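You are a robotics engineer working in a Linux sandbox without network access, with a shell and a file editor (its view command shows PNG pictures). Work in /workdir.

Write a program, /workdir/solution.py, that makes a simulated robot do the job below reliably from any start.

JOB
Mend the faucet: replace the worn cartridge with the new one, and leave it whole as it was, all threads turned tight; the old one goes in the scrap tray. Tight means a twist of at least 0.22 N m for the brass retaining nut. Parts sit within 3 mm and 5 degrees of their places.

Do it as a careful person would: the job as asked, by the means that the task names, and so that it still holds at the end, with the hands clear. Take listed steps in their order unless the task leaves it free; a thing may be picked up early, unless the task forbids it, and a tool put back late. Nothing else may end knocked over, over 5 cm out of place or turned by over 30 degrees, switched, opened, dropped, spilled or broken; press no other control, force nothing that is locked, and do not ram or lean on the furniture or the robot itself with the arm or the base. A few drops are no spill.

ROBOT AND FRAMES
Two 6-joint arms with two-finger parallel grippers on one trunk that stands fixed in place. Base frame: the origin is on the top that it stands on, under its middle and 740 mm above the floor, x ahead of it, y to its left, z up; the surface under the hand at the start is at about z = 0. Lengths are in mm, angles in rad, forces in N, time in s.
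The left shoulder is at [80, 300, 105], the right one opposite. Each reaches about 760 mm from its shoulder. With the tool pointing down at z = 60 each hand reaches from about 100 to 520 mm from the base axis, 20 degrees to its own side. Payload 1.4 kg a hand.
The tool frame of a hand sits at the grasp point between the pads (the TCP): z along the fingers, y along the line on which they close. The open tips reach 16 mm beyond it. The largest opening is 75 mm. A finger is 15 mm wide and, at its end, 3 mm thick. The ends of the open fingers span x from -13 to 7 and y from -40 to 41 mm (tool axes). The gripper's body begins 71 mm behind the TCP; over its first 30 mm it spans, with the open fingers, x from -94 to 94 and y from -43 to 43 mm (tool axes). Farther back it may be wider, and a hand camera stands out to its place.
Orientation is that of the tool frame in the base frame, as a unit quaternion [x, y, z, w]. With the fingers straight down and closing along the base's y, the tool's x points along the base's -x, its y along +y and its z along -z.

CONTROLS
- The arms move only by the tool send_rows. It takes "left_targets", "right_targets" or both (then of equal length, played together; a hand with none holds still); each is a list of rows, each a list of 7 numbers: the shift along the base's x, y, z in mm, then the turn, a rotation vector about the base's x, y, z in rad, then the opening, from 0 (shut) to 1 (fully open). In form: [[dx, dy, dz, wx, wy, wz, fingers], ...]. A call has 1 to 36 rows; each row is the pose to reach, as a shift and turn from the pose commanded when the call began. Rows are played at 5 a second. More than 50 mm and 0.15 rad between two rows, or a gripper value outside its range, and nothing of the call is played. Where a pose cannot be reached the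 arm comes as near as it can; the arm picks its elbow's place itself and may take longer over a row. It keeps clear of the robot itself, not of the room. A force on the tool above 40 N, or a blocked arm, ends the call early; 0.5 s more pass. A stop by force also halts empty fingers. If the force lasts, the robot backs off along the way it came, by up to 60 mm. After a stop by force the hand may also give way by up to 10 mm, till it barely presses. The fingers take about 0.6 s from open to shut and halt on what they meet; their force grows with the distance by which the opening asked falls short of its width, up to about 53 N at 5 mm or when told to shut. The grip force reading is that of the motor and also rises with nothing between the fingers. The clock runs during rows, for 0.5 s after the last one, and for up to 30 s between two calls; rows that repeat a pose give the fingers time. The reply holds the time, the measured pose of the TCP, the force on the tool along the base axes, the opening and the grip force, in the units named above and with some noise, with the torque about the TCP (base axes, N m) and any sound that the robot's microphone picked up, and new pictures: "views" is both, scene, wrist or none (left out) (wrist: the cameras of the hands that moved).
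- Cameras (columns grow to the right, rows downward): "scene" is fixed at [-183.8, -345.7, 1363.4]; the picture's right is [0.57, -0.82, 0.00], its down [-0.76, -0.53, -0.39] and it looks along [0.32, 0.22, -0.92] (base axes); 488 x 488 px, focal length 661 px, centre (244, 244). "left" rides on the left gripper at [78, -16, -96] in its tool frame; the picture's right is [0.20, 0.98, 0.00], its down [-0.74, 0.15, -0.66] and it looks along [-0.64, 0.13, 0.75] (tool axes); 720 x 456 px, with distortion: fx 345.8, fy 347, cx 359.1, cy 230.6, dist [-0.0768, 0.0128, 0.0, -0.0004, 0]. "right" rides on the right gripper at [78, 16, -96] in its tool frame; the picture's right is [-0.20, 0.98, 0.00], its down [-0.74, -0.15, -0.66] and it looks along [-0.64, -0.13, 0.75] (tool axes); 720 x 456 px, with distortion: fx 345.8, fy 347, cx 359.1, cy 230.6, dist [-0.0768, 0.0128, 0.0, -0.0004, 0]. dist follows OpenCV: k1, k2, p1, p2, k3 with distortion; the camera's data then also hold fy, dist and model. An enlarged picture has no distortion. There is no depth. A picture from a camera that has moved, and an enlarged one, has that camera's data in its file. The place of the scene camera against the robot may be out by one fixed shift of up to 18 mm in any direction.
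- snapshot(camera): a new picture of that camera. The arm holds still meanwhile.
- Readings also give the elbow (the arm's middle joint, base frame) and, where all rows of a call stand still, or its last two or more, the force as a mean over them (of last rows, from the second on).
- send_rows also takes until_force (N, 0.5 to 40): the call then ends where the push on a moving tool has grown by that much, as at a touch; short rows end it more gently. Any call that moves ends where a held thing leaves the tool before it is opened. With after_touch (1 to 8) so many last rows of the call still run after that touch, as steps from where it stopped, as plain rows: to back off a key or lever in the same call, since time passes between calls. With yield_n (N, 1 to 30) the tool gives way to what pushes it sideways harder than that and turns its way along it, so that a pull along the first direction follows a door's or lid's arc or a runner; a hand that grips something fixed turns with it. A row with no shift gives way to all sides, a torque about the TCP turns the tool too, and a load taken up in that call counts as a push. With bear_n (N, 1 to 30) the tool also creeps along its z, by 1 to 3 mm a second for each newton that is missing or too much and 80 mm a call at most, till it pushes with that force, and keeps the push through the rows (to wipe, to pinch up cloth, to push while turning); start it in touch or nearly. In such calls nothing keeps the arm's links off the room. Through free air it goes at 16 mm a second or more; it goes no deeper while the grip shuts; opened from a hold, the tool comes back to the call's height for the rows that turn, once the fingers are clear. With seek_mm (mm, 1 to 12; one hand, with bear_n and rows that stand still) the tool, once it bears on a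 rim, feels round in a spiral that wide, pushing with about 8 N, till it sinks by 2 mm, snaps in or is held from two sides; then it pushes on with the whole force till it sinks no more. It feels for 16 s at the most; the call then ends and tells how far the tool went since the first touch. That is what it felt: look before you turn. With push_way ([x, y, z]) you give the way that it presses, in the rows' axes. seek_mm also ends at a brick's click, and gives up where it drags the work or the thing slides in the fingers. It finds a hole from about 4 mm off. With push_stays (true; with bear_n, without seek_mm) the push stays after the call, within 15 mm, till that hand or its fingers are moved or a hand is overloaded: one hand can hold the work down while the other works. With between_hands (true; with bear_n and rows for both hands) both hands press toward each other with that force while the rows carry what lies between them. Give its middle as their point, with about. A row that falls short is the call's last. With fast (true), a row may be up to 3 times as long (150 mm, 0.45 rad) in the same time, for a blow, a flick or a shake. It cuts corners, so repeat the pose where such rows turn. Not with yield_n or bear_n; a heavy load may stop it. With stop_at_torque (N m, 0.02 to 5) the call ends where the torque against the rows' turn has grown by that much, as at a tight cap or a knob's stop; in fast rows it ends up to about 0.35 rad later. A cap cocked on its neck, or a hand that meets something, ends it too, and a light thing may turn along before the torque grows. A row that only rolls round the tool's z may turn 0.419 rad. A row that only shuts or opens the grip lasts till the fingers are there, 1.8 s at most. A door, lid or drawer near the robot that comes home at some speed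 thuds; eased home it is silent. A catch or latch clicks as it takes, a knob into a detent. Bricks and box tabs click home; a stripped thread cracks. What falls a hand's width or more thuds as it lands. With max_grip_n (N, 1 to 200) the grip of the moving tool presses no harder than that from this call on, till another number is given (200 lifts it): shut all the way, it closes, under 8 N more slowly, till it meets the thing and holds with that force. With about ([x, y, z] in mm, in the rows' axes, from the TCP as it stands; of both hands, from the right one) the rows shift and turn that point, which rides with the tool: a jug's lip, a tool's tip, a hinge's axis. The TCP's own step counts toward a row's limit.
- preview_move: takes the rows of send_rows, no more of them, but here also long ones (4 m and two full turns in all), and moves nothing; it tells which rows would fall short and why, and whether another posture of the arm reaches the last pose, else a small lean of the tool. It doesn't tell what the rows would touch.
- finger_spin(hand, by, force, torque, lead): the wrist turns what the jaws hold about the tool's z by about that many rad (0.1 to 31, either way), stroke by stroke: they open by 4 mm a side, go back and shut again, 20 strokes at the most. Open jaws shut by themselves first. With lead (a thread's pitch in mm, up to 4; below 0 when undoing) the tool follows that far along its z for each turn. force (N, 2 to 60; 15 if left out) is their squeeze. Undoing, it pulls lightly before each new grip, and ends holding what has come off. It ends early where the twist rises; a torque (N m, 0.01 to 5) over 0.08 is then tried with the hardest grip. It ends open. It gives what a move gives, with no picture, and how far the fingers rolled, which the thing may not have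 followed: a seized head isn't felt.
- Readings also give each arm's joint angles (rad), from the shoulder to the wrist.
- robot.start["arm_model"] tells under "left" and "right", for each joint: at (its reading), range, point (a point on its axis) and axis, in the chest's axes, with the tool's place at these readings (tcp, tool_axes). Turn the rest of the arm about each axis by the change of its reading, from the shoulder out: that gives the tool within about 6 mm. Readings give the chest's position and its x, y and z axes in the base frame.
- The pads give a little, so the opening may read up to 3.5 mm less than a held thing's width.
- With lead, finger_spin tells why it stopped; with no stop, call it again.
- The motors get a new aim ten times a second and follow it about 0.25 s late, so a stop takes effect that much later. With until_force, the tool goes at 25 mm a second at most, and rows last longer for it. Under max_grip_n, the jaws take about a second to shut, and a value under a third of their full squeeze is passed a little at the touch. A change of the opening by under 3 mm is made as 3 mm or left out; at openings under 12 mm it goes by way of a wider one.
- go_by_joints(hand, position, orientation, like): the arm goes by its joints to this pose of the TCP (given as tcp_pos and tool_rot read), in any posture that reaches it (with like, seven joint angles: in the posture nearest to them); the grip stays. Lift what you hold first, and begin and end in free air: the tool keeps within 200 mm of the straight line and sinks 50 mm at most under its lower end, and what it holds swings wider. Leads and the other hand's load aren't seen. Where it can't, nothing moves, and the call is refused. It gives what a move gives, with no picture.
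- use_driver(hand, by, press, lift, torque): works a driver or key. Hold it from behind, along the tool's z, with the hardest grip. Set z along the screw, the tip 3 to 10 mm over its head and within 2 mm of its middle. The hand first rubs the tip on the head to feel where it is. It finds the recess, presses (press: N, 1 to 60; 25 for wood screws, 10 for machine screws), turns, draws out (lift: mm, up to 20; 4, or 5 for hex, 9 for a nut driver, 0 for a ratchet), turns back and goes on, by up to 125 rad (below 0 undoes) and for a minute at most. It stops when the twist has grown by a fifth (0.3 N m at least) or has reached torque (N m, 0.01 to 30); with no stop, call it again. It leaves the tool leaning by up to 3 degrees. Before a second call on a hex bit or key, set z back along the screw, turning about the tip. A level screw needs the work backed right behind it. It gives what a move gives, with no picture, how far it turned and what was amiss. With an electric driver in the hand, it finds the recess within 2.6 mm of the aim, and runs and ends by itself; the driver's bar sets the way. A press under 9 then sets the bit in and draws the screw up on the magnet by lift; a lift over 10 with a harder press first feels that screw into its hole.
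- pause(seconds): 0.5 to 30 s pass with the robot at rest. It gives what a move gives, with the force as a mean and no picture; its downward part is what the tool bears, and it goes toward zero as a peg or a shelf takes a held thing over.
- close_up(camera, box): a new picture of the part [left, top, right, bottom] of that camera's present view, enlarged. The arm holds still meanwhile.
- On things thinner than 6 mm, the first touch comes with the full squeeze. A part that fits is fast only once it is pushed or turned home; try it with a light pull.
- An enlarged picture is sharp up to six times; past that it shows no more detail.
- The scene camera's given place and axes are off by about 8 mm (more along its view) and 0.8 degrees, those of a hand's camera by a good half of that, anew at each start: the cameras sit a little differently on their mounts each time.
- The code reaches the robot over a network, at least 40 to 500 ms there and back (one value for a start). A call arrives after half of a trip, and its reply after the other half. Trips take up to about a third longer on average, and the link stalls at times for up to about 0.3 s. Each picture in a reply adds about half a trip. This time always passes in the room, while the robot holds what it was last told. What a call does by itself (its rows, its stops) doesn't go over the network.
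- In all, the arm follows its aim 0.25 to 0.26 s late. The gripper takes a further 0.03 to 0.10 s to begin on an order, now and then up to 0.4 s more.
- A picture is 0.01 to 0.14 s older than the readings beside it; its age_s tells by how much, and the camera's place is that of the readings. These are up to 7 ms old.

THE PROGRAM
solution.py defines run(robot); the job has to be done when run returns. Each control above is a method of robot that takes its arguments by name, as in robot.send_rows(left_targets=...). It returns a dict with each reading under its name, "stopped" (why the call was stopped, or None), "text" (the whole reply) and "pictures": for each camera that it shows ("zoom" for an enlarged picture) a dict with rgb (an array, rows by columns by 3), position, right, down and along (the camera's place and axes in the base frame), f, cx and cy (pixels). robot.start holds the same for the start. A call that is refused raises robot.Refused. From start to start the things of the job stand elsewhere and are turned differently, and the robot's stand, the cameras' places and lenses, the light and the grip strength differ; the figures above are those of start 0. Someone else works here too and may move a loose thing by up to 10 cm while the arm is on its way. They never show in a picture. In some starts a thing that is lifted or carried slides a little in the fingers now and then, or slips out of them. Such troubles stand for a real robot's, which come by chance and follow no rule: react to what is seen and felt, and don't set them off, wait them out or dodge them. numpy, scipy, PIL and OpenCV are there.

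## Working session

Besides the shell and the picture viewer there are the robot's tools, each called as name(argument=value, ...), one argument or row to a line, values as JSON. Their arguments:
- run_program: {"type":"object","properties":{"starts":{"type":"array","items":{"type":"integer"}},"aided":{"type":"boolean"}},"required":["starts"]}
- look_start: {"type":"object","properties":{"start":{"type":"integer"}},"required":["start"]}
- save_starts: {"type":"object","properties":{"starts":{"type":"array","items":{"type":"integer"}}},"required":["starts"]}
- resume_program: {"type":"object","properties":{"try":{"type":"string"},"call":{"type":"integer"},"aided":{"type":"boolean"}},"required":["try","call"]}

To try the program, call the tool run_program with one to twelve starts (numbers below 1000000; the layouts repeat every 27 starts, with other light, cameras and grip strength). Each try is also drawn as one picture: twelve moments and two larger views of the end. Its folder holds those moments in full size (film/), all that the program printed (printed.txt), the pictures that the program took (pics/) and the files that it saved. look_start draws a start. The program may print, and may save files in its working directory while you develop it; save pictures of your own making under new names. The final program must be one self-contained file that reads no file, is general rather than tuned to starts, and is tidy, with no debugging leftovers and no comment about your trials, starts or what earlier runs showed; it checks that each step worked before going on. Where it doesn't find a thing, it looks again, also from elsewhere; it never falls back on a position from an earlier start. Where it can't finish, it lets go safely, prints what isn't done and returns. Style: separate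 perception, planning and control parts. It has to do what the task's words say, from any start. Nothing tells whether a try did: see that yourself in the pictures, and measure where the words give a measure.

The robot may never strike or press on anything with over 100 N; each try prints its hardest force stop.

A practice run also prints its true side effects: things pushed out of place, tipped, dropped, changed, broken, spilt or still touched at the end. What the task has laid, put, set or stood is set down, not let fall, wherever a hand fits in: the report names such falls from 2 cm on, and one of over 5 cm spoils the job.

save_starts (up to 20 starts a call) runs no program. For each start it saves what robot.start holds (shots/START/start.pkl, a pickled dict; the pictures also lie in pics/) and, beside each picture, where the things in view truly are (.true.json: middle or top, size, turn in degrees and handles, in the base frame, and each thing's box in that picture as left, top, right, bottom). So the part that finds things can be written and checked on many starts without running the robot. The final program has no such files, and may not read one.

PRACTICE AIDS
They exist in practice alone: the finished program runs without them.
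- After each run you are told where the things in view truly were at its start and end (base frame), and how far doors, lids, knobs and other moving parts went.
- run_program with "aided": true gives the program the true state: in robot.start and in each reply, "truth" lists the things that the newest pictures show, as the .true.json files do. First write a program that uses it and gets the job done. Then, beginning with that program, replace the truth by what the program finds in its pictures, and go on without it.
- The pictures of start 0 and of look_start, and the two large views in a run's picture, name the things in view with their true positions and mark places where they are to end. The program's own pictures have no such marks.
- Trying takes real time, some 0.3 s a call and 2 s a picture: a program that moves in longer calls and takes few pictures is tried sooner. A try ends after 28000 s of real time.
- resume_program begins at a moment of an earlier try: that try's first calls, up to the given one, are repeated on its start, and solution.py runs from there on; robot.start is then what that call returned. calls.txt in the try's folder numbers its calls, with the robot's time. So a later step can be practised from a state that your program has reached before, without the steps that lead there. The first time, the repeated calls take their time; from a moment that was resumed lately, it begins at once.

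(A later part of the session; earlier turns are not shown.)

```bash
cd /workdir; sed -n 290,570p src/h_job.py; cat dev/dbg.py
```

```text
        if not arm.shut(part.width):
            raise Trouble(f"the fingers missed the {part.name}")
        before = facing_of(arm.pose)
        try:
            self.swing(part, last, **options)
            return False
        except Stopped:
            return True
        finally:
            angle = (last - first) / 2 + wrap(facing_of(arm.pose) - before - (last - first) / 2)
            part.seat(faucet, max(part.lift + pitch * angle / (2 * np.pi), 0), yaw_of(part.local) + angle)

    def is_loose(self, part):
        """Whether the gripped part follows a light pull."""
        start = self.arm.pose
        self.arm.slide(raised(start, 10), step=4)
        rise = self.arm.pose[2, 3] - start[2, 3]
        if rise > 6:
            part.seat(self.world.faucet, part.lift + rise, yaw_of(part.local))
        return rise > 6

    def wind(self, step, twist):
        """Turn on in small steps till the part resists with this twist. Returns whether it did."""
        arm = self.arm
        for _ in range(12):
            if not arm.roll(step):
                break
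            if -np.sign(step) * arm.twist >= twist:
                return True
        return False

    def let_go(self):
        """Put down whatever is held and open the fingers. Such a part is to be looked for afresh."""
        for part in self.world.parts:
            if part.carrier is self.arm:
                if self.arm.held_width:
                    self.park(part)
                self.world.lose(part)
        if not self.arm.fingers:
            self.arm.release(self.arm.opening + PLAY)


# ============================================================================
# The job
# ============================================================================

class Job:
    """The steps of the repair. Each can be begun again from whatever state a mishap leaves."""

    PITCH = 1.5     # mm that the nut moves in a turn
    TIGHT = 0.6     # N m, well above what is asked for
    MOST_STROKES = 32
    MOST_MOVES = 8
    MOST_TRIES = 7

    def __init__(self, robot):
        self.arms = [Arm(robot, "right"), Arm(robot, "left")]
        self.world = World([arm.chain for arm in self.arms])
        self.hands = [Handler(arm, self.world) for arm in self.arms]

    def hands_near(self, point):
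        return sorted(self.hands, key=lambda hand: np.linalg.norm(hand.arm.chain.base - point))

    def hand_at(self, point):
        """The handler of the arm nearest to the point, once the other arm is out of its way."""
        hand, other = self.hands_near(point)
        other.arm.retire()
        return hand

    def survey(self):
        sights = []
        for arm in sorted(self.arms, key=lambda each: each.retired):
            sights += arm.scan()
            arm.retire()
        self.world.spot_faucet(sights)
        for arm in self.arms[::-1]:
            self.hand_at(arm.chain.base).meet_faucet()
        self.world.map_table(sights)

    def find(self, part):
        """Search for a part if it is lost. Returns whether its place is known."""
        fits = []
        for hand in self.hands_near(part.middle):
            if not part.carrier:
                fits.append(self.hand_at(hand.arm.chain.base).search(part))
                pose, share = best_of(fits)
                if share >= (World.CLEAR if len(fits) < len(self.hands) else World.SURE):
                    self.world.found(part, pose)
        return part.carrier is not None

    def require(self, part):
        if not self.find(part):
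            raise Trouble(f"the {part.name} is not to be found")

    def advance(self, part, goals=()):
        """Make one move with a part. If that leaves it in a hand on the way to one of the goals,
        returns the hand and the goal's number."""
        move = plan_move(self.world, part, goals)
        hand, other = self.hands_near(move.chain.base)
        other.arm.retire()
        if not hand.pick(part, move.grip):
            return None
        for number, goal in enumerate(goals):
            if goal is move.goal:
                return hand, number
        if move.goal is None:
            other.take_over(part, hand)
            other.park(part)
        else:
            hand.set_down(part, move.goal)
        return None

    def fetch(self, part, goals):
        """Get a part into a hand that can bring it to one of the goals: (hand, number of the goal)."""
        self.require(part)
        for _ in range(self.MOST_MOVES):
            if held := self.advance(part, goals):
                return held
        raise Trouble(f"the {part.name} cannot be brought to its place")

    def put_aside(self, part):
        """See to it that a part stands upright, off the faucet."""
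        self.require(part)
        for _ in range(self.MOST_MOVES):
            if tilt_of(part.pose) < 0.5 and not self.world.is_on_faucet(part.bulk):
                return
            self.advance(part)
        raise Trouble(f"the {part.name} cannot be put aside")

    def put_on(self, part, yaws):
        """Fetch a part and lower it onto the faucet: (the hand that still holds it, its lift, its yaw)."""
        hand, number = self.fetch(part, turns_of(self.world.faucet.pose, yaws))
        return hand, *hand.fit(part, yaws[number])

    def lay_on(self, part):
        """See to it that a part sits on the faucet, however it is turned. Returns the hand to turn it with."""
        self.require(part)
        if part.carrier is not self.world.faucet:
            hand, lift, yaw = self.put_on(part, ALL_ROUND)
            hand.leave_on_faucet(part, lift, yaw)
        return self.hand_at(part.middle)

    def unscrew_nut(self):
        nut = self.world.nut
        self.require(nut)
        if nut.carrier is not self.world.faucet:
            return self.put_aside(nut)
        hand = self.hand_at(nut.middle)
        low, high = hand.stand_by(nut)
        for _ in range(self.MOST_STROKES):
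            careful = dict(step=0.13, stop_at_torque=0.35) if nut.lift > nut.landing - 2 else {}
            caught = hand.stroke(nut, low, high, self.PITCH, **careful)
            if (caught or nut.lift > nut.landing - 1) and hand.is_loose(nut):
                hand.lift_off(nut)
                return hand.park(nut)
            hand.arm.release(nut.width + 18)
        raise Trouble("the nut does not come loose")

    def take_out_worn_cartridge(self):
        """Should it get lost on its way, the repair goes on and it is seen to at the end."""
        if self.find(self.world.worn) and not self.world.is_in_tray(self.world.worn.bulk):
            self.scrap_worn_cartridge()

    def scrap_worn_cartridge(self):
        world, worn = self.world, self.world.worn
        if world.tray is None:
            self.hand_at(self.arms[1].chain.base).look_for_tray()
        goals = turns_of(raised(world.tray, 4) @ worn.rest, ALL_ROUND)
        hand, number = self.fetch(worn, goals)
        goal = goals[number]
        for _ in range(3):
            way = hand.look_for_tray()
            goal = shift(way) @ goal
            if np.linalg.norm(way) < 35:
                break
        hand.set_down(worn, goal)

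    def check_tray(self):
        world, worn = self.world, self.world.worn
        self.require(worn)
        if not world.is_in_tray(worn.bulk):
            self.scrap_worn_cartridge()
        hand = self.hand_at(place(world.tray))
        hand.look_for_tray()
        hand.expect(worn)
        if not world.is_in_tray(worn.bulk):
            raise Trouble("the worn cartridge is not in the tray")

    def put_in_new_cartridge(self):
        """Lower the cartridge in, and turn it under a light push till its pins drop into their holes."""
        new = self.world.new
        hand = self.lay_on(new)
        low, high = hand.stand_by(new)
        for _ in range(6):
            hand.stroke(new, low, high, step=0.1, push=-5, stop_at_torque=0.2)
            new.seat(self.world.faucet, hand.gauge(new)[0], yaw_of(new.local))
            if new.lift < 2 and hand.wind(0.02, 0.2):
                hand.arm.relax()
                hand.arm.roll(-4 * DEG)     # to the middle of its play, where the lever fits on its stem
                hand.arm.release(new.width + PLAY)
                return hand.check_seat(new, np.linspace(high, low, 3))
            hand.arm.release(new.width + 18)
        raise Trouble("the new cartridge does not drop into its seat")

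    def screw_nut_on(self):
        """Should the nut jam, the next try begins with the cartridge under it."""
        new = self.world.new
        if new.lift:
            self.unscrew_nut()
            self.put_in_new_cartridge()
        try:
            self.tighten(self.world.nut)
        except Jammed:
            new.seat(self.world.faucet, new.landing)
            raise

    def tighten(self, nut):
        hand = self.lay_on(nut)
        low, high = hand.stand_by(nut)
        for _ in range(self.MOST_STROKES):
            caught = hand.stroke(nut, high, low, self.PITCH, step=0.13, push=-3, stop_at_torque=0.3)
            tight = caught and hand.wind(-0.03, self.TIGHT)
            hand.arm.release(nut.width + 18)
            if tight:
                nut.seat(self.world.faucet, *hand.gauge(nut))
                if nut.lift > 2:
                    raise Jammed("the nut is tight before it is home")
                return
        raise Trouble("the nut does not get tight")

    def snap_on(self, part):
        hand = self.put_on(part, [0.0])[0]
        hand.press_home(part)
        hand.leave_on_faucet(part)
        hand.arm.slide(raised(hand.arm.pose, 30), step=12)
        lift, yaw = hand.gauge(part)
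        if lift > 2.5 or abs(yaw) > 4 * DEG:
            raise Trouble(f"the {part.name} does not sit right")

    def attempt(self, step):
        """Do a step. Whatever ends it early, begin it again with empty hands."""
        for tries_left in reversed(range(self.MOST_TRIES)):
            try:
                for hand in self.hands:
                    hand.let_go()
                if self.world.faucet.lost:
                    self.survey()
                return step()
            except Exception as trouble:
                print(f"Trouble: {trouble}.")
                if not tries_left:
                    raise

    def steps(self):
        world = self.world
        return [("stand the new cartridge up", lambda: self.put_aside(world.new)),
                ("take the lever off", lambda: self.put_aside(world.lever)),
                ("take the dome off", lambda: self.put_aside(world.dome)),
                ("unscrew the nut", self.unscrew_nut),
                ("take the worn cartridge out", self.take_out_worn_cartridge),
                ("put the new cartridge in", self.put_in_new_cartridge),
                ("screw the nut on tight", self.screw_nut_on),
                ("put the dome on", lambda: self.snap_on(world.dome)),
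                ("put the lever on", lambda: self.snap_on(world.lever)),
                ("see the worn cartridge in the tray", self.check_tray)]


def run(robot):
    job = Job(robot)
    steps = job.steps()
    try:
        while steps:
            job.attempt(steps[0][1])
            print(f"Done: {steps.pop(0)[0]}.")
    except Exception as trouble:
        print(f"Stopped: {trouble}. Not done: {', '.join(name for name, _ in steps)}.")
    for hand in sorted(job.hands, key=lambda each: each.arm.retired):
        for action in (hand.let_go, hand.arm.retire):
            with suppress(Exception):
                action()


# ---- development logging -------------------------------------------------
import pickle, json, os, time, builtins, traceback
D = dict(n=0, t=0.0, truth=None, fits=[], calls=[], job=None)
LOGF = open("log.txt", "w")
CFG = json.load(open("/workdir/dev/cfg.json"))
def fmt(v, n=1): return "[" + " ".join(f"{x:.{n}f}" for x in np.ravel(v)) + "]"
def print(*a): LOGF.write(f"{D['n']} t={D['t']:.0f} " + " ".join(map(str, a)) + "\n"); LOGF.flush()
def dfmt(a, b): return fmt(difference(a, b) * [1, 1, 1, 57.3, 57.3, 57.3])
class Spy:
    def __init__(s, r): s.r, s.start, s.Refused = r, r.start, r.Refused
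    def __getattr__(s, name):
        def call(**k):
            r = getattr(s.r, name)(**k); D["n"] += 1; D["t"] = r.get("t", D["t"])
            if r.get("truth"): D["truth"] = r["truth"]
            for p in r.get("pictures", {}).values(): p["n"] = D["n"]
            odd = [l for l in r["text"].split("\n") if not l.startswith(("left_", "right_", "chest", "t:")) and "joints allow" not in l]
            if odd and name not in ("snapshot", "close_up"): print("    !", name, " | ".join(odd)[:300])
            D["calls"].append((D["n"], name, {a: b for a, b in r.items() if a not in ("pictures", "text")}))
            return r
        return call
def wrapm(cls, name, after):
    f = getattr(cls, name)
    def g(s, *a, **k):
        out = f(s, *a, **k); after(s, out, *a, **k); return out
    setattr(cls, name, g)
wrapm(View, "__init__", lambda s, o, p: vars(s).update(n=p.get("n", 0), raw=p))
def sname(solids):
    return "+".join(n for n in ("FAUCET", "CARTRIDGE", "NUT", "DOME", "LEVER") if globals()[n][0] in solids)
def after_locate(s, out, solids, guesses, reach, depth, spread, others=(), tries=3):
    D["last"] = out
    D["fits"].append(dict(solids=sname(solids), guesses=guesses[:30], reach=reach, depth=depth, spread=spread, others=[(sname(a), b) for a, b in others],
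                          views=[(v.n, v.pose) for v in s.views], tool=s.tool, opening=s.opening, out=out, truth=D["truth"], side=int(s.camera.chain.base[1] > 0)))
    if reach != 48 and tuple(spread[:3]) != (15, 15, 15):
        m = shift(Z * 130 if SLAB in solids else middle_of(solids))
        print("      fit", sname(solids), "r%d" % reach, "%.2f" % out[1], dfmt(out[0] @ m, guesses[len(guesses) // 2 if reach == 36 else 0] @ m))
wrapm(Sight, "locate", after_locate)
TN = {"lever": "faucet lever", "dome": "chrome dome", "nut": "brass retaining nut"}
def truth(part):
    T = {t["name"]: t for t in D["truth"] or []}; t = T.get(TN.get(part.name, part.name))
    return t and f"T {t['centre']} yaw {t['yaw']} tilt {t['tilt']} z {t['foot_top_z']}"
wrapm(World, "see", lambda s, o, part, sight: print("    see", part.name, o, fmt(part.middle), "tilt %.0f" % (tilt_of(part.pose) / DEG), truth(part) or ""))
wrapm(World, "gauge", lambda s, o, part, sight: print("    gauge", part.name, "lift %.1f yaw %.1f" % (o[0], o[1] / DEG), truth(part) or ""))
wrapm(Arm, "settle", lambda s, o, pose: print("    settle", dfmt(s.pose, s.chain.within_reach(pose, s.pivot)), "sag", fmt(s.sag * 1e3)))
wrapm(Arm, "slide", lambda s, o, pose, step=6, push=0: print("    slide z=%.1f" % pose[2, 3], "push", push, dfmt(s.pose, s.chain.within_reach(pose, s.pivot)), "f", fmt(s.reply[s.side + "_ft_force"], 0)))
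wrapm(Arm, "travel", lambda s, o, pose: print("    travel", s.side, fmt(place(pose), 0), dfmt(s.pose, s.chain.within_reach(pose, s.pivot))))
wrapm(Arm, "shut", lambda s, o, w, leeway=2.5: print("    shut", w, s.opening, s.reply[s.side + "_gripper_force"]))
wrapm(Arm, "roll", lambda s, o, a: print("    roll %.3f" % a, "twist", s.twist, "j6 %.3f" % s.joints[5]))
wrapm(Handler, "stroke", lambda s, o, part, *a, **k: print("    stroke", o, "lift %.1f" % part.lift, "twist", s.arm.twist, "open", s.arm.opening, dfmt(s.arm.pose, turning_pose(part, a[1]))))
wrapm(Handler, "press_home", lambda s, o, part: print("    pressed f", fmt(s.arm.reply[s.arm.side + "_ft_force"], 0), "lift", fmt((inverse(s.world.faucet.pose) @ part.pose @ shift(Z * 140))[:3, 3] - Z * 140)))
wrapm(Handler, "meet_faucet", lambda s, o: print("  offsets", fmt(s.arm.chain.offsets / DEG), fmt(place(s.world.faucet.steady))))
def before(cls, name, text):
    f = getattr(cls, name)
    def g(s, *a, **k):
        print(" ", name, text(s, *a, **k)); return f(s, *a, **k)
    setattr(cls, name, g)
def lean_of(grip): return np.arccos(np.clip(-grip.tool[2, 2], -1, 1)) / DEG
before(Handler, "pick", lambda s, part, grip: f"{s.arm.side} {part.name} lean {lean_of(grip):.0f}{" ROUGH" * bool(grip.leeway > 3)} at {fmt(part.middle, 0)} tilt {tilt_of(part.pose) / DEG:.0f}")
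before(Handler, "lift_off", lambda s, part: "take " + part.name)
before(Handler, "take_over", lambda s, part, giver: part.name)
before(Handler, "set_down", lambda s, part, goal: f"{part.name} {fmt(carry(goal, part.solids[0].middle), 0)}")
before(Handler, "line_up", lambda s, part, yaw, lift, tol, nudge: f"{part.name} {lift} nudge {fmt(nudge)}")
before(Handler, "search", lambda s, part: s.arm.side + " " + part.name)
wrapm(World, "suspects", lambda s, o, part, *a: print("    suspects", *[fmt(p, 0) for p in o], truth(part) or ""))
wrapm(World, "identify", lambda s, o, part, sights, point: print("    identify", [g.pictures[0].n for g in sights], fmt(point, 0), "%.2f" % o[1], "" if o[0] is None else fmt(carry(o[0], middle_of(part.solids)), 0) + " tilt %.0f" % (tilt_of(o[0]) / DEG), truth(part) or ""))
wrapm(Handler, "look_for_tray", lambda s, o: print("    tray", fmt(place(s.world.tray), 0), fmt(o, 0), [t["centre"] for t in D["truth"] or [] if "tray" in t["name"]]))
_play = Arm.play
def play(s, aims, stride=46, **k):
    job = D["job"]; part = next((p for p in job.world.parts if p.carrier is s), None)
    if D["drops"] and s.held_width and part and s.pose[2, 3] > 150 and part.middle[2] > 130 and not all(a.held_width for a in job.arms) and D["rng"].random() < CFG.get("chance", 0.1) \
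            and not (job.world.is_on_faucet(part.bulk) and part.middle[2] < 175):
        D["drops"] -= 1; toss = D["rng"].random() < CFG.get("toss", 0) and not isinstance(part, Cartridge); drops, D["drops"] = D["drops"], 0
        if toss:
            spot = carry(free_places(job.world, s.chain, part, part.rest)[0], part.solids[0].middle) * (1, 1, 0); out = s.chain.outward(spot)
            s.travel(hand_pose(s.chain.base + 290 * heading(out * 0.5) + 215 * Z, out * 0.5, D["rng"].uniform(75, 112) * DEG))
        else: _play(s, aims[:D["rng"].integers(1, len(aims) + 1)], stride, **k)
        D["drops"] = drops; print("  TESTDROP", part.name, "toss" * toss, fmt(place(s.pose), 0))
        s.held_width, s.fingers = 0.0, 1.0; _play(s, [s.aim] * 4); s.fingers = 0.0; _play(s, [s.aim])
        raise Dropped("a part was let slip")
    return _play(s, aims, stride, **k)
Arm.play = play
ARMF = ("aim", "aim_known", "sag", "fingers", "held_width", "pivot", "retired")
def dump_state(job, index):
    w = job.world
    if w.table.taken is None: return
    who = [w.faucet, w.table, *job.arms, None]
    if not os.path.exists("stations.pkl"):
        pickle.dump([[(g.pictures[0].raw, g.opening) for g in a.stations] for a in job.arms], open("stations.pkl", "wb"))
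    S = dict(index=index, arms=[dict({k: getattr(a, k) for k in ARMF}, offsets=a.chain.offsets, cam={k: v for k, v in vars(a.camera).items() if k != "chain"}) for a in job.arms],
             faucet={k: v for k, v in vars(w.faucet).items() if k != "chains"}, taken=w.table.taken, tray=w.tray, parts=[(who.index(p.carrier), p.local) for p in w.parts],
             start={k: v for k, v in D["start"].items() if k in ("arm_model", "chest position", "chest axes")})
    pickle.dump(S, open(f"state_{D['n']}.pkl", "wb"))
def load_state(robot, path):
    S = pickle.load(open(path, "rb")); stations = pickle.load(open(os.path.dirname(path) + "/stations.pkl", "rb"))
    robot.start = dict(pickle.load(open("/workdir/shots/0/start.pkl", "rb")), **S["start"]); D["start"] = robot.start
    job = Job(robot); w = job.world; reply = robot.r.start if "left_tcp_pos" in robot.r.start else robot.pause(seconds=0.5)
    for a, s, st in zip(job.arms, S["arms"], stations):
        a.chain.offsets = s.pop("offsets"); vars(a.camera).update(s.pop("cam")); vars(a).update(s); a.read(reply)
        a.stations = [Sight(a.camera, p, o) for p, o in st]
    vars(w.faucet).update(S["faucet"]); w.table.taken, w.tray = S["taken"], S["tray"]
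    for p, (i, l) in zip(w.parts, S["parts"]): p.carrier, p.local = [w.faucet, w.table, *job.arms, None][i], l
    return job, S["index"]
_run, _Job = run, Job
def run(robot):
    global Job
    robot = Spy(robot); D["start"] = robot.start; t0 = time.time(); first = 0
    if "arm_model" in robot.start and robot.start.get("t", 0) < 1:
        job = _Job(robot); pickle.dump({k: v for k, v in robot.start.items() if k != "pictures"}, open("start.pkl", "wb"))
    else:
        D["n"] = int(CFG["state"].split("_")[-1][:-4]); job, first = load_state(robot, CFG["state"])
    D["rng"] = np.random.default_rng(int(1e6 * abs(job.arms[0].joints.sum())) + CFG.get("seed", 0))
    D["drops"] = CFG.get("drops", 0) * (D["rng"].random() < CFG.get("share", 1))
    D["job"] = job; steps = job.steps()[first:CFG.get("last", 99)]; job.steps = lambda: list(steps); att = job.attempt; done = []
    def attempt(step):
        def logged():
            dump_state(job, first + len(done))
            try: return step()
            except Trouble: raise
            except Exception: print("BUG", traceback.format_exc()); raise
        att(logged); done.append(1)
    job.attempt = attempt; Job = lambda robot: job
    try: _run(robot)
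    except Exception: print(traceback.format_exc())
    if len(done) < len(steps):
        with suppress(Exception):
            robot.snapshot(camera="scene"); robot.close_up(camera="scene", box=[150, 150, 488, 488])
    pickle.dump({k: D[k] for k in ("fits", "calls")}, open("log.pkl", "wb"))
    L = open("log.txt").read()
    builtins.print(f"{len(done)}/{len(steps)} troubles {L.count('Trouble:')} tests {L.count('TESTDROP')} bugs {L.count('BUG')} t={D['t']:.0f} real {time.time() - t0:.0f}")
```

```bash
cd /workdir; cat dev/off.py dev/t57.py dev/t56.py dev/t49.py; ls runs | tail -15; cat dev/lg.sh; cat dev/sub.py
```

```text
"""offline helpers: rebuild a Job from a run's state dump"""
exec(open('/workdir/dev/lib.py').read())
class FakeRobot:
    def __init__(s,st): s.start=st
def load_job(run,call):
    states=sorted((int(f.split('_')[-1][:-4]),f) for f in glob.glob(f'/workdir/runs/{run}/state_*.pkl'))
    n,path=[e for e in states if e[0]<=call][-1]
    S=pickle.load(open(path,'rb'));stations=pickle.load(open(f'/workdir/runs/{run}/stations.pkl','rb'))
    job=Job(FakeRobot(dict(start(0),**S['start'])));w=job.world
    for a,s,st in zip(job.arms,S['arms'],stations):
        a.chain.offsets=s.pop('offsets');vars(a.camera).update(s.pop('cam'));vars(a).update(s)
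        a.stations=[Sight(a.camera,p,o) for p,o in st]
    vars(w.faucet).update(S['faucet']);w.table.taken,w.tray=S['taken'],S['tray']
    for p,(i,l) in zip(w.parts,S['parts']): p.carrier,p.local=[w.faucet,w.table,*job.arms,None][i],l
    return job
def sight_at(job,P,L,n,loaded=False):
    side='left' if 'left' in P[n] else 'right';arm=job.arms[side=='left']
    r=[c[2] for c in L['calls'] if c[0]<=n and side+'_opening' in c[2]][-1]
    s=Sight(arm.camera,picture(P[n]),r[side+'_opening'],loaded)
    if n+1 in P and 'zoom' in P[n+1]: s.pictures.append(View(picture(P[n+1])))
    return s
exec(open('/workdir/dev/off.py').read())
import re,sys
for run in sys.argv[1:]:
    lines=open(f'runs/{run}/log.txt',errors='ignore').read().splitlines()
    if not any('identify' in l for l in lines): continue
    P,L=pics_of(run);sn=None;cnt=0
    for l in lines:
        if ' search ' in l: name=l.split()[4];sn=None
        if 'suspects' in l: sn=int(l.split()[0])
        m=re.search(r'identify \[(\d+), (\d+)\] \[(.*?)\] ([\d.]+) \[(.*?)\] tilt (\d+)(?: T \[(.*?)\])?',l)
        if not m or sn is None: continue
        cnt+=1
        if cnt>26: break
        ns=int(m[1]),int(m[2]);job=load_job(run,ns[0]);w=job.world;part=next(p for p in w.parts if p.name.startswith(name));part.put(None,part.pose)
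        mid=np.array(m[5].split(),float);pt=np.array(m[3].split(),float)
        if pt[2]>100: continue
        f=min((f for f in L['fits'] if f['views'][0][0] in ns and f['solids']==type(part).__name__.upper()),key=lambda f:np.linalg.norm(carry(f['out'][0],middle_of(part.solids))-mid)-f['out'][1])
        pose=f['out'][0];now=sight_at(job,P,L,sn);now.pictures=now.pictures[:1];arm=job.arms['left' in P[sn]]
        then=min(arm.stations,key=lambda s:gaps_between(s.tool,now.tool)@(1,100));others=w.bodies()
        sh=[s.locate(part.solids,[pose],10,8,[8,8,8,.05,.05,.05],others)[1] for s in (now,then)]
        T=m[7] and np.array(m[7].split(','),float);err=np.linalg.norm((T-mid)[:2]) if m[7] else 999
        print(run[1:3],run[9:],ns[0],name,'TRUE ' if err<(45 if name=='lever' else 25) else 'false',m[4],'now %.2f then %.2f diff %.2f'%(*sh,sh[0]-sh[1]),flush=True)
exec(open('/workdir/dev/off.py').read())
ims=[]
def test(run,name,ns,point):
    P,L=pics_of(run);job=load_job(run,ns[0]);w=job.world;part=next(p for p in w.parts if p.name.startswith(name));part.put(None,part.pose)
    S=[sight_at(job,P,L,n) for n in ns]
    if w.is_on_faucet(np.array(point,float)):
        for s in S: w.see_faucet(s)
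    t=time.time();pose,share=w.identify(part,S,np.array(point,float))
    if pose is None: print(run,name,'none');return
    print(run,name,'%.2f'%share,part.bulk_at(pose),'tilt %.0f'%(tilt_of(pose)/DEG),'%.1fs'%(time.time()-t))
    for s in S:
        p,sh=s.locate(part.solids,[pose],10,10,[15,15,15,.15,.15,.15],w.bodies())
        v=s.views[-1];im=overlay(v,[(part.solids,p)],w.bodies(without=[part]));k=330/im.shape[0];im=cv2.resize(im,None,fx=k,fy=k,interpolation=cv2.INTER_AREA)[:,:520];cv2.putText(im,'%.2f'%sh,(5,20),0,.6,(255,255,0),2);ims.append(im)
if __name__=='__main__':
    test('034_start50','lever',(181,184),(401,-269,18))
    test('034_start50','lever',(100,103),(420,-297,18))
    test('034_start50','lever',(201,204),(156,-68,168))
    save(tile(ims,2))
exec(open('/workdir/dev/off.py').read())
job=load_job('032_start35',200);w=job.world;a=job.arms[0];e=place(a.camera.mount)
for p in [(100,-100,18),(150,-450,18),(200,-300,18),(300,-300,18),(450,-300,18),(450,-100,18),(300,0,48),(350,100,18),(204,36,140),(120,-580,18),(400,-550,18),(60,-100,18)]:
    t=time.time();V=viewpoints(w,a.chain,e,np.array(p,float),a.stations)
    d=[unit(carry(v,e)-p) for v in V]
    print(p,[place(v).round() for v in V],[round(np.arccos(x[2])/DEG) for x in d],V and round(np.arccos(min(d[0]@d[1],1))/DEG),'%.1f'%(time.time()-t))
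033_start47
033_start57
033_start61
034_start44
034_start49
034_start50
034_start51
034_start52
034_start54
034_start55
034_start56
034_start58
034_start59
034_start60
034_start62
#!/bin/bash
# run first last [width]
awk -v a=$2 -v b=$3 '$1>=a && $1<=b' runs/$1/log.txt | grep -av "${5:-  fit }" | sed 's/  */ /g; s/; the commanded pose is now the measured one//' | cut -c1-${4:-150}
def sub(path, old, new):
    path='/workdir/src/'+path
    s=open(path).read(); assert s.count(old)==1,(path,old,s.count(old)); open(path,'w').write(s.replace(old,new))
```

```bash
cd /workdir; cat dev/mock.py; cat dev/mocks.sh dev/mockdbg.py
```

```text
import sys
exec(open('/workdir/dev/lib.py').read())
class Refused(Exception): pass
class Mock:
    Refused=Refused
    def __init__(s,n,seed=0):
        s.start=start(n);s.T=T=truth_of(n);s.F=F=T['F'];s.rng=rng=np.random.default_rng(n+seed*100);s.t=0;s.calls=0;s.pics=0;s.mingap=(1e9,'')
        s.c={h:Chain(s.start['arm_model'][h],shift([0,0,105])) for h in('left','right')}
        s.cmd={h:tool_of(s.start,h) for h in s.c};s.q={h:s.c[h].fold(s.cmd[h]) for h in s.c};s.open={h:75. for h in s.c};s.held={h:None for h in s.c};s.tw=0
        s.mount={h:inverse(s.cmd[h])@View(s.start['pictures'][h]).given for h in s.c}
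        c=T['new cartridge'];a=rng.uniform(0,6.28)
        C=shift(c['centre'])@turn(Z*a)@turn(Y*c['tilt']*DEG)@shift(-Z*116.5)
        s.P=dict(lever=F.copy(),dome=F.copy(),nut=F@turn(Z*rng.uniform(0,6)),worn=F.copy(),new=C);s.spin=rng.uniform(0,6.28)
        s.K=dict(lever=Lever,dome=Dome,nut=Nut,worn=Cartridge,new=Cartridge);s.turns=4.;s.snapped={'lever','dome','worn'}
        t=T['scrap tray'];s.tray=shift(np.array(t['centre'])*[1,1,0])@turn(Z*t['yaw']*DEG)
        s.seed=seed;s.first=C;s.n=n;s.rows=0;s.slips=sorted(rng.integers(5,420,3 if seed else 0));s.moves=list(rng.integers(3,12,1 if seed else 0));s.events=[];s.far=0;s.armgap=999
    def land(s,n,near,far,fall):
        K=s.K[n];rng=s.rng
        for _ in range(300):
            xy=(near+rng.uniform(0,far)*heading(rng.uniform(0,6.3)))*(1,1,0);f=carry(inverse(s.F),xy);d=SLAB.distance(f+15*Z);far+=.5
            if np.hypot(*f[:2])<56 or abs(d)<20 and d>-14.9 or -20<max(abs(f[0]+70)-120,abs(f[1]-40)-90)<22 or xy[0]<110 or xy[0]>450 or abs(xy[1])>500 or min(np.linalg.norm(xy-c.base) for c in s.c.values())<130: continue
            if any(np.linalg.norm((carry(s.P[m],s.K[m].solids[0].middle)-xy)[:2])<48 for m in s.P if m!=n): continue
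            break
        FALLS=[y for x,y in K.falls[1:]];g=30*(d<0);i=rng.integers(0 if K is not Cartridge else 1,len(FALLS)+1) if fall else 0;a=rng.uniform(0,6.3)
        if i==0: s.P[n]=shift(xy+g*Z)@turn(Z*a)@K.rest
        else:
            L=K.solids[0];h=L.top-L.middle[2] if FALLS[i-1]==180 else L.radius
            s.P[n]=shift(xy+(g+h)*Z)@turn(Z*a)@turn(Y*FALLS[i-1]*DEG)@(np.eye(4) if K is Lever else turn(Z*rng.uniform(0,6)))@shift(-L.middle)
        s.snapped.discard(n);s.events.append(f"{n}{'' if i==0 else FALLS[i-1]}@{xy[0]:.0f},{xy[1]:.0f},{g}");G.append('<'+s.events[-1]+'>')
    def taken(s):
        if os.path.exists(f'dev/taken/{s.n}.npy'): return np.load(f'dev/taken/{s.n}.npy')
        m=np.zeros(GRID.shape[:2],bool)
        def rect(p,a,b): m[np.all(np.abs(carry(inverse(p),GRID)[...,:2])<(a/2+10,b/2+10),-1)]=True
        rect(s.tray,110,150);rect(s.F@shift([-70,40,0]),260,200);rect(s.first@shift(Z*116)*np.array([[0,0,0,1]]*4)+np.diag([1,1,1,0]),80,80)
        for k,a,b in(('spare part board',90,90),('leaflet',420,193)):
            if k in s.T: rect(shift(s.T[k]['centre'])@turn(Z*s.T[k]['yaw']*DEG),a,b)
        m|=(GRID[...,1]>490)|(GRID[...,1]<-550)|(GRID[...,0]<100)
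        return m
    def reply(s,stopped=None,text=''):
        r=dict(t=s.t,stopped=stopped,text=text,pictures={})
        for h,c in s.c.items():
            p=c.unfold(s.q[h])[2];r[h+'_tcp_pos']=place(p);r[h+'_tool_rot']=Rotation.from_matrix(p[:3,:3]).as_quat();r[h+'_opening']=s.open[h];r[h+'_torque']=[0,0,s.tw];r[h+'_joint angles']=[0]*7;r[h+'_ft_force']=[0]*3;r[h+'_gripper_force']=0
        return r
    def tool(s,h): return s.c[h].unfold(s.q[h])[2]
    def go_by_joints(s,hand,position,orientation,like):
        s.cmd[hand]=frame(position,Rotation.from_quat(orientation).as_matrix().T);s.q[hand]=s.c[hand].fold(s.cmd[hand]);s.calls+=1;s.t+=1;return s.reply()
    def send_rows(s,views,fast=False,stop_at_torque=None,**k):
        (key,rows),=k.items();h=key.split('_')[0];c=s.c[h];o=s.cmd[h];s.calls+=1;s.t+=.9;text='';assert len(rows)<=36;prev=o
        for row in rows:
            s.t+=.2;s.cmd[h]=p=moved(o,np.array(row[:6]));d=difference(p,prev);prev=p
            assert np.linalg.norm(d[:3])<=50*(1+2*fast) and np.linalg.norm(d[3:])<=.15*(1+2*fast),d
            a=c.fold(p)+np.array([0,-1,-2.5,0,0,0])*1e-3;assert np.isfinite(a).all()
            old=s.tool(h);s.q[h]=np.clip(s.q[h],a-Arm.FRICTION-300*Arm.FRICTION_PER_MM,a+Arm.FRICTION+300*Arm.FRICTION_PER_MM);tool=s.tool(h);s.tw=0
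            if row[6]>0 and s.held[h]:
                n=s.held[h][0];s.held[h]=None
                if n=='nut' and s.turns<=0 and np.linalg.norm(place(inverse(s.F)@s.P[n]))<9: s.P[n]=raised(s.F@turn(Z*yaw_of(inverse(s.F)@s.P[n])),6)
            if row[6]>0: s.open[h]=row[6]*75
            elif not s.held[h]:
                s.open[h]=0;s.t+=.6
                for n in s.P:
                    x=carry(inverse(s.P[n])@tool,PAD);K=s.K[n]
                    top=(inverse(s.P[n])@tool)[2,2]<-.55
                    if np.hypot(*x[:2])<5 and (K.tips+2<x[2]<K.tips+12 if top else abs(x[2]-K.waist[0])<5):
                        s.held[h]=(n,inverse(tool)@s.P[n]);s.open[h]=K.width if top else K.waist[1]
                        if n=='nut' and top:
                            e=wrap(facing_of(inverse(s.P[n])@tool)-np.pi/6,np.pi/3)
                            if abs(e)>.2: print('   nut gripped off flats',e);s.open[h]=36
                        break
            if s.held[h] and np.linalg.norm(place(tool)-place(old))>3 and not(s.held[h][0]=='nut' and s.turns>0 and np.linalg.norm(place(inverse(s.F)@s.P['nut']))<9) and not all(s.held.values()):
                s.rows+=1
                if s.slips and s.rows>=s.slips[0]:
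                    s.slips.pop(0);n=s.held[h][0];s.held[h]=None;s.open[h]=0;s.land(n,place(tool),60,True);s.cmd[h]=tool
                    return s.reply('the held thing left the tool')
            if s.held[h]:
                n,g=s.held[h];K=s.K[n];new=tool@g;L=inverse(s.F)@new;L0=inverse(s.F)@s.P[n];dz=0;stop=False;da=wrap(yaw_of(L)-yaw_of(L0));cut=0
                on=np.hypot(*carry(L0,Z*125)[:2])<8 and L[2,3]<K.gates[0]-7 and tilt_of(L)<.5
                if on:
                    lift=carry(L,Z*125)[2]-125
                    if n=='nut':
                        if s.turns>0 or(lift<6.5 and da<-.05):
                            s.turns=max(s.turns-da/2/np.pi,0);dz=6-1.5*s.turns-lift if s.turns>0 else 0
                            if s.turns>4.0001: cut=(s.turns-4)*2*np.pi;s.turns=4.
                        else: dz=max(6-lift,0)
                    else:
                        if n=='new':
                            s.spin+=da
                            if n not in s.snapped and abs(wrap(s.spin))<6*DEG and lift<3: s.snapped.add(n)
                            if n in s.snapped and wrap(s.spin)>4*DEG: cut=4*DEG-wrap(s.spin);s.spin=4*DEG
                        elif lift<-20 and n not in s.snapped: s.snapped.add(n);text='heard: snap'
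                        if lift>6: s.snapped.discard(n)
                        dz=max((0 if n in s.snapped else K.landing)-lift,0)
                else:
                    low=min(carry(new,[[0,0,-K.rest[2,3]],[0,0,110] if K is Cartridge else [0,0,150]])[:,2]-[0 if tilt_of(new)<.5 else 17,17 if K is Cartridge else -99]) if n!='lever' else carry(new,[0,-18,144])[2]
                    if tilt_of(new)>.5 and K is not Cartridge: low=carry(new,K.solids[0].middle)[2]-10
                    dz=max((4 if np.linalg.norm(place(new)[:2]-place(s.tray)[:2])<80 else 0)-low,0)
                if dz or cut:
                    if on: tool=s.F@raised(turn(Z*(yaw_of(L)+cut)),lift+dz)@inverse(g) if np.isfinite(c.fold(s.F@raised(turn(Z*(yaw_of(L)+cut)),lift+dz)@inverse(g))).all() else tool
                    else: tool=raised(tool,dz)
                    s.q[h]=c.fold(tool);s.tw=8*cut
                s.P[n]=tool@g
                if stop_at_torque and abs(s.tw)>stop_at_torque: s.cmd[h]=tool;return s.reply('the torque grew')
            obs=[([NOZZLE]+FAUCET,s.F),([POLE],HOME)]+[(s.K[n].solids,s.P[n]) for n in s.P]
            g=clearance(s.tool(h),obs)
            B=[carry(s.tool(k),HAND_BALLS[:,:3]) for k in s.c];s.far=max(s.far,round((B[1][:,0]+HAND_BALLS[:,3]).max()) if s.calls>20 and s.tool('right')[1,3]<-330 else 0)
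            s.armgap=min(s.armgap,round((np.linalg.norm(B[0][:,None]-B[1],axis=2)-HAND_BALLS[:,3]-HAND_BALLS[:,3:]).min()))
            if g<s.mingap[0]: s.mingap=(round(g,1),len(G),h[0],min((clearance(s.tool(h),[o]),k) for k,o in zip(['table','faucet','pole',*s.P],[([],HOME),*obs]))[1],s.held[h] and s.held[h][0],place(s.tool(h)).round())
        return s.reply(text=text)
    def snapshot(s,camera):
        s.pics+=1;s.t+=.6;p=s.tool(camera)@s.mount[camera];d=dict(s.start['pictures'][camera]);d.update(position=place(p),right=p[:3,0],down=p[:3,1],along=p[:3,2]);return dict(pictures={camera:d})
    def close_up(s,camera,box): return dict(pictures=dict(zoom=s.snapshot(camera)['pictures'][camera]))
STEP=['']
def fake_locate(self,solids,guesses,reach,depth,spread,others=(),tries=3):
    if SLAB in solids: return M.F,.8
    g=guesses[0];mid=middle_of(solids)
    d,n=min((np.linalg.norm(carry(M.P[n],mid)-carry(g,mid)),n) for n in M.P if M.K[n].solids is solids)
    if d>reach+depth+8 or M.P[n][:3,2]@g[:3,2]<.8: return g,.1
    p=M.P[n]
    if n=='nut': e=yaw_of(inverse(p)@g);p=p@turn(Z*(e-wrap(e,np.pi/3)))
    elif n!='lever': p=p@turn(Z*yaw_of(inverse(p)@g))
    return p,.8
Sight.locate=fake_locate;HandCamera.calibrate=lambda *a:None
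find_faucet=lambda sights,solids:(M.F,.8,sights[4]);find_tray=lambda sights:M.tray;clutter=lambda s:M.taken();coloured_cells=lambda g,c:np.linalg.norm((GRID-place(M.P['new']@shift(Z*100)))[...,:2],axis=2)<20
def key(part): return part.name.split()[0]
def suspects(self,part,sight,earlier):
    p=carry(M.P[key(part)],part.solids[0].middle);v=sight.views[0];u=v.project(p)
    return [p] if v.shows(u,25) and sight.open_pixels()[int(u[1]),int(u[0])] else []
World.suspects=suspects
def identify(self,part,sight,point):
    p=M.P[key(part)]
    if np.linalg.norm(part.bulk_at(p)-point)>40: return None,0.
    if part.name in('lever','nut'): return p,.8
    return max((p@turn(Z*a) for a in np.arange(0,6.28,.03)),key=lambda q:-q[2,0]),.8
World.identify=identify
_vp=viewpoints
def viewpoints(w,c,e,p,st):
    o=_vp(w,c,e,p,st)
    if not o or gaps_between(*o)[1]<.2: G.append(f'VP{p.round()}{o and gaps_between(*o)[1]:.1f}' if o else f'NOVP{p.round()}')
    return o
_pick=Handler.pick
def pick(self,part,grip):
    M.picks=getattr(M,'picks',0)+1
    if M.moves and M.picks>=M.moves[0] and part.middle[2]<70: M.moves.pop();M.land(key(part),part.middle,100,False)
    return _pick(self,part,grip)
Handler.pick=pick
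_att=Job.attempt
def att(self,step):
    STEP[0]=[n for n,_ in self.steps()][att.i];att.i+=1;return _att(self,step)
Job.attempt=att
_print=print
def print(*a,**k):
    if not str(a[0]).startswith(('Done','Trouble: a part slipped')) and 'not where it was' not in a[0]: _print('  ',STEP[0],':',*a,**k)
_grasp=Handler.grasp
def grasp(self,part,grip,**k):
    G.append(f"{self.arm.side[0]}{part.name[0]}{round(np.arccos(np.clip(-grip.tool[2,2],-1,1))/DEG)}"+('H' if k else ''));return _grasp(self,part,grip,**k)
Handler.grasp=grasp
_sd=Handler.set_down
def sd(self,part,goal):
    p=carry(goal,part.solids[0].middle);G.append(f"({p[0]:.0f},{p[1]:.0f})");return _sd(self,part,goal)
Handler.set_down=sd
if __name__=='__main__':
  for n in map(int,sys.argv[2:]):
    M=Mock(n,int(sys.argv[1]));att.i=0;G=[];t=time.time();run(M)
    ok=M.turns>3.9 and len(M.snapped)==3 and np.linalg.norm((carry(M.P['worn'],Z*100)-place(M.tray))[:2])<80
    _print(n,'OK' if ok else 'FAIL','%.0fs'%(time.time()-t),'t=%.0f'%M.t,float(M.mingap[0]),M.far,M.armgap,' '.join(G),*([M.mingap[1:],G[M.mingap[1]-2:M.mingap[1]+1]] if M.mingap[0]<-5 else []),flush=True)
cd /workdir;export OMP_NUM_THREADS=1 OPENBLAS_NUM_THREADS=1;(python3 dev/mock.py $1 $(seq 0 13) > /tmp/m1.txt 2>&1 &  python3 dev/mock.py $1 $(seq 14 26) > /tmp/m2.txt 2>&1; wait); cat /tmp/m1.txt /tmp/m2.txt | uniq | cut -c1-${2:-200}
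import sys
exec(open('/workdir/dev/mock.py').read().split("_att=Job.attempt")[0])
os.makedirs('/tmp/md',exist_ok=True);G=[];M=Mock(3,0);_t=M.taken();M.taken=lambda:_t;os.chdir('/tmp/md')
_sr=Mock.send_rows
def sr(s,**k):
    h=[x for x in k if 'targets' in x][0][:-8];held=s.held[h];r=_sr(s,**k)
    if held and not s.held[h] and s.tool(h)[2,3]>140 and not all(s.open[x]<60 for x in s.c) and np.linalg.norm(place(inverse(s.F)@s.P[held[0]]))>12 and not any(s.held.values()): s.land(held[0],place(s.tool(h)),40,True)
    return r
Mock.send_rows=sr
_sn=Mock.snapshot;Mock.snapshot=lambda s,camera:dict(_sn(s,camera),text='')
Mock.close_up=lambda s,camera,box:dict(pictures=dict(zoom=s.snapshot(camera)['pictures'][camera]),text='')
exec(open('/workdir/dev/dbg.py').read());CFG['share']=1
run(M)
```

```bash
cd /workdir; rm -f v.png; python3 dev/t56.py; bash dev/lg.sh 034_start50 60 330 170 'fit \|travel\|slide\|settle' | head -70
```

```text
034_start50 lever 0.64 [ 394.82 -275.04   21.8 ] tilt 91 19.4s
034_start50 lever 0.55 [ 397.56 -284.12   19.44] tilt 90 22.6s
034_start50 lever 0.70 [177.06 -73.71 176.21] tilt 44 8.3s
61 t=126 identify [57, 60] [273 -385 18] 0.70 [262 -391 49] tilt 12 T [247.0, -396.0, 38.0] yaw 161.0 tilt 10 z [-4.0, 80.0]
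61 t=126 Done: stand the new cartridge up.
61 t=126 pick right lever lean 20 at [157 -68 163] tilt 1
64 t=134 see lever True [155.6 -68.1 162.5] tilt 1 T [123.0, -55.0, 155.0] yaw -132.0 tilt 0 z [144.0, 167.0]
67 t=138 see lever True [157.1 -68.3 163.2] tilt 1 T [123.0, -55.0, 155.0] yaw -132.0 tilt 0 z [144.0, 167.0]
69 t=144 shut 34.6 35.1 50.0
69 t=144 lift_off take lever
71 t=148 ! send_rows heard: pop
71 t=148 set_down lever [322 -214 15]
72 t=152 TESTDROP lever [317 -214 182]
73 t=153 ! send_rows heard: thud
74 t=155 Trouble: a part was let slip.
76 t=157 search right lever
78 t=160 suspects [411 -207 18] [419 -241 18] [411 -275 18] T [386.0, -260.0, 14.0] yaw 83.0 tilt 90 z [-10.0, 38.0]
84 t=173 identify [80, 83] [411 -207 18] 0.48 [432 -209 25] tilt 66 T [386.0, -260.0, 14.0] yaw 83.0 tilt 90 z [-10.0, 38.0]
90 t=207 identify [86, 89] [419 -241 18] 0.54 [406 -232 45] tilt 118 T [386.0, -260.0, 14.0] yaw 83.0 tilt 90 z [-10.0, 38.0]
96 t=239 identify [92, 95] [411 -275 18] 0.47 [417 -241 29] tilt 95 T [386.0, -260.0, 14.0] yaw 83.0 tilt 90 z [-10.0, 38.0]
98 t=260 suspects [416 -229 18] [416 -263 18] [420 -297 18] T [386.0, -260.0, 14.0] yaw 83.0 tilt 90 z [-10.0, 38.0]
104 t=276 identify [100, 103] [420 -297 18] 0.60 [405 -285 20] tilt 91 T [386.0, -260.0, 14.0] yaw 83.0 tilt 90 z [-10.0, 38.0]
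106 t=293 suspects [416 -207 18] [416 -242 18] [408 -276 18] [317 47 18] [404 58 18] [423 88 18] [465 123 18] T [386.0, -260.0, 14.0] yaw 83.0 tilt 90 z [-10.0, 38.0]
112 t=302 identify [108, 111] [317 47 18] 0.44 [301 42 16] tilt 36 T [386.0, -260.0, 14.0] yaw 83.0 tilt 90 z [-10.0, 38.0]
115 t=324 suspects T [386.0, -260.0, 14.0] yaw 83.0 tilt 90 z [-10.0, 38.0]
117 t=332 suspects [246 16 48] [266 47 48] [303 49 18] [205 44 48] [49 26 18] [465 132 18] [159 166 18] [125 204 18] T [386.0, -260.0, 14.0] yaw 83.0 tilt 90 z [-10.0, 38
123 t=338 identify [119, 122] [246 16 48] 0.50 [226 28 62] tilt 113 T [386.0, -260.0, 14.0] yaw 83.0 tilt 90 z [-10.0, 38.0]
129 t=363 identify [125, 128] [266 47 48] 0.33 [278 33 50] tilt 101 T [386.0, -260.0, 14.0] yaw 83.0 tilt 90 z [-10.0, 38.0]
136 t=392 identify [131, 135] [205 44 48] 0.41 [220 29 28] tilt 90 T [386.0, -260.0, 14.0] yaw 83.0 tilt 90 z [-10.0, 38.0]
138 t=407 suspects [249 8 48] [138 -26 48] [197 33 48] [217 57 48] [242 77 48] T [386.0, -260.0, 14.0] yaw 83.0 tilt 90 z [-10.0, 38.0]
144 t=422 identify [140, 143] [138 -26 48] 0.50 [158 -53 28] tilt 89 T [386.0, -260.0, 14.0] yaw 83.0 tilt 90 z [-10.0, 38.0]
146 t=437 suspects T [386.0, -260.0, 14.0] yaw 83.0 tilt 90 z [-10.0, 38.0]
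148 t=440 suspects T [386.0, -260.0, 14.0] yaw 83.0 tilt 90 z [-10.0, 38.0]
150 t=446 suspects T [386.0, -260.0, 14.0] yaw 83.0 tilt 90 z [-10.0, 38.0]
156 t=458 identify [152, 155] [157 -68 168] 0.49 [162 -73 138] tilt 174 T [386.0, -260.0, 14.0] yaw 83.0 tilt 90 z [-10.0, 38.0]
157 t=474 search left lever
159 t=477 suspects [397 -226 18] [397 -180 18] [427 -154 18] T [386.0, -260.0, 14.0] yaw 83.0 tilt 90 z [-10.0, 38.0]
165 t=493 identify [161, 164] [397 -226 18] 0.44 [417 -244 2] tilt 85 T [386.0, -260.0, 14.0] yaw 83.0 tilt 90 z [-10.0, 38.0]
171 t=521 identify [167, 170] [397 -180 18] 0.50 [406 -238 3] tilt 95 T [386.0, -260.0, 14.0] yaw 83.0 tilt 90 z [-10.0, 38.0]
177 t=553 identify [173, 176] [427 -154 18] 0.43 [463 -162 10] tilt 91 T [386.0, -260.0, 14.0] yaw 83.0 tilt 90 z [-10.0, 38.0]
179 t=576 suspects [416 -231 18] [401 -269 18] [416 -178 18] T [386.0, -260.0, 14.0] yaw 83.0 tilt 90 z [-10.0, 38.0]
185 t=587 identify [181, 184] [401 -269 18] 0.64 [401 -276 22] tilt 91 T [386.0, -260.0, 14.0] yaw 83.0 tilt 90 z [-10.0, 38.0]
187 t=606 suspects T [386.0, -260.0, 14.0] yaw 83.0 tilt 90 z [-10.0, 38.0]
189 t=608 suspects T [386.0, -260.0, 14.0] yaw 83.0 tilt 90 z [-10.0, 38.0]
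191 t=610 suspects T [386.0, -260.0, 14.0] yaw 83.0 tilt 90 z [-10.0, 38.0]
193 t=612 suspects T [386.0, -260.0, 14.0] yaw 83.0 tilt 90 z [-10.0, 38.0]
195 t=614 suspects T [386.0, -260.0, 14.0] yaw 83.0 tilt 90 z [-10.0, 38.0]
197 t=617 suspects T [386.0, -260.0, 14.0] yaw 83.0 tilt 90 z [-10.0, 38.0]
199 t=624 suspects T [386.0, -260.0, 14.0] yaw 83.0 tilt 90 z [-10.0, 38.0]
205 t=632 identify [201, 204] [156 -68 168] 0.67 [164 -74 181] tilt 42 T [386.0, -260.0, 14.0] yaw 83.0 tilt 90 z [-10.0, 38.0]
206 t=645 pick right lever lean 25 at [164 -74 181] tilt 42
209 t=652 see lever False [163.9 -73.7 180.9] tilt 42 T [386.0, -260.0, 14.0] yaw 83.0 tilt 90 z [-10.0, 38.0]
209 t=652 Trouble: the lever is not where it was.
209 t=652 search right lever
215 t=663 identify [211, 214] [155 -69 166] 0.46 [180 -43 142] tilt 92 T [386.0, -260.0, 14.0] yaw 83.0 tilt 90 z [-10.0, 38.0]
217 t=677 suspects [134 -26 48] [244 8 48] [210 50 48] [234 71 48] T [386.0, -260.0, 14.0] yaw 83.0 tilt 90 z [-10.0, 38.0]
223 t=692 identify [219, 222] [134 -26 48] 0.47 [125 -36 48] tilt 90 T [386.0, -260.0, 14.0] yaw 83.0 tilt 90 z [-10.0, 38.0]
229 t=714 identify [225, 228] [244 8 48] 0.37 [221 32 61] tilt 44 T [386.0, -260.0, 14.0] yaw 83.0 tilt 90 z [-10.0, 38.0]
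235 t=745 identify [231, 234] [210 50 48] 0.56 [234 34 62] tilt 105 T [386.0, -260.0, 14.0] yaw 83.0 tilt 90 z [-10.0, 38.0]
241 t=775 identify [237, 240] [234 71 48] 0.30 [253 54 63] tilt 90 T [386.0, -260.0, 14.0] yaw 83.0 tilt 90 z [-10.0, 38.0]
243 t=788 suspects [242 16 48] [204 47 48] [266 47 48] [294 30 48] [159 166 18] [128 200 18] [469 136 18] T [386.0, -260.0, 14.0] yaw 83.0 tilt 90 z [-10.0, 38.0]
249 t=798 identify [245, 248] [266 47 48] 0.52 [277 26 76] tilt 54 T [386.0, -260.0, 14.0] yaw 83.0 tilt 90 z [-10.0, 38.0]
255 t=826 identify [251, 254] [294 30 48] 0.60 [261 60 43] tilt 96 T [386.0, -260.0, 14.0] yaw 83.0 tilt 90 z [-10.0, 38.0]
257 t=843 suspects [302 31 48] [404 62 18] [412 -207 18] [416 -242 18] [427 88 18] [404 -276 18] [454 115 18] T [386.0, -260.0, 14.0] yaw 83.0 tilt 90 z [-10.0, 38.0]
263 t=859 identify [259, 262] [404 62 18] 0.51 [411 60 10] tilt 104 T [386.0, -260.0, 14.0] yaw 83.0 tilt 90 z [-10.0, 38.0]
269 t=888 identify [265, 268] [412 -207 18] 0.49 [433 -212 24] tilt 64 T [386.0, -260.0, 14.0] yaw 83.0 tilt 90 z [-10.0, 38.0]
275 t=913 identify [271, 274] [416 -242 18] 0.50 [411 -242 32] tilt 114 T [386.0, -260.0, 14.0] yaw 83.0 tilt 90 z [-10.0, 38.0]
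277 t=932 suspects [415 -206 18] [415 -241 18] [403 -275 18] T [386.0, -260.0, 14.0] yaw 83.0 tilt 90 z [-10.0, 38.0]
283 t=946 identify [279, 282] [403 -275 18] 0.55 [402 -281 20] tilt 90 T [386.0, -260.0, 14.0] yaw 83.0 tilt 90 z [-10.0, 38.0]
285 t=959 suspects [413 -214 18] [416 -248 18] [405 -282 18] T [386.0, -260.0, 14.0] yaw 83.0 tilt 90 z [-10.0, 38.0]
287 t=961 suspects T [386.0, -260.0, 14.0] yaw 83.0 tilt 90 z [-10.0, 38.0]
289 t=963 suspects T [386.0, -260.0, 14.0] yaw 83.0 tilt 90 z [-10.0, 38.0]
291 t=965 suspects T [386.0, -260.0, 14.0] yaw 83.0 tilt 90 z [-10.0, 38.0]
```

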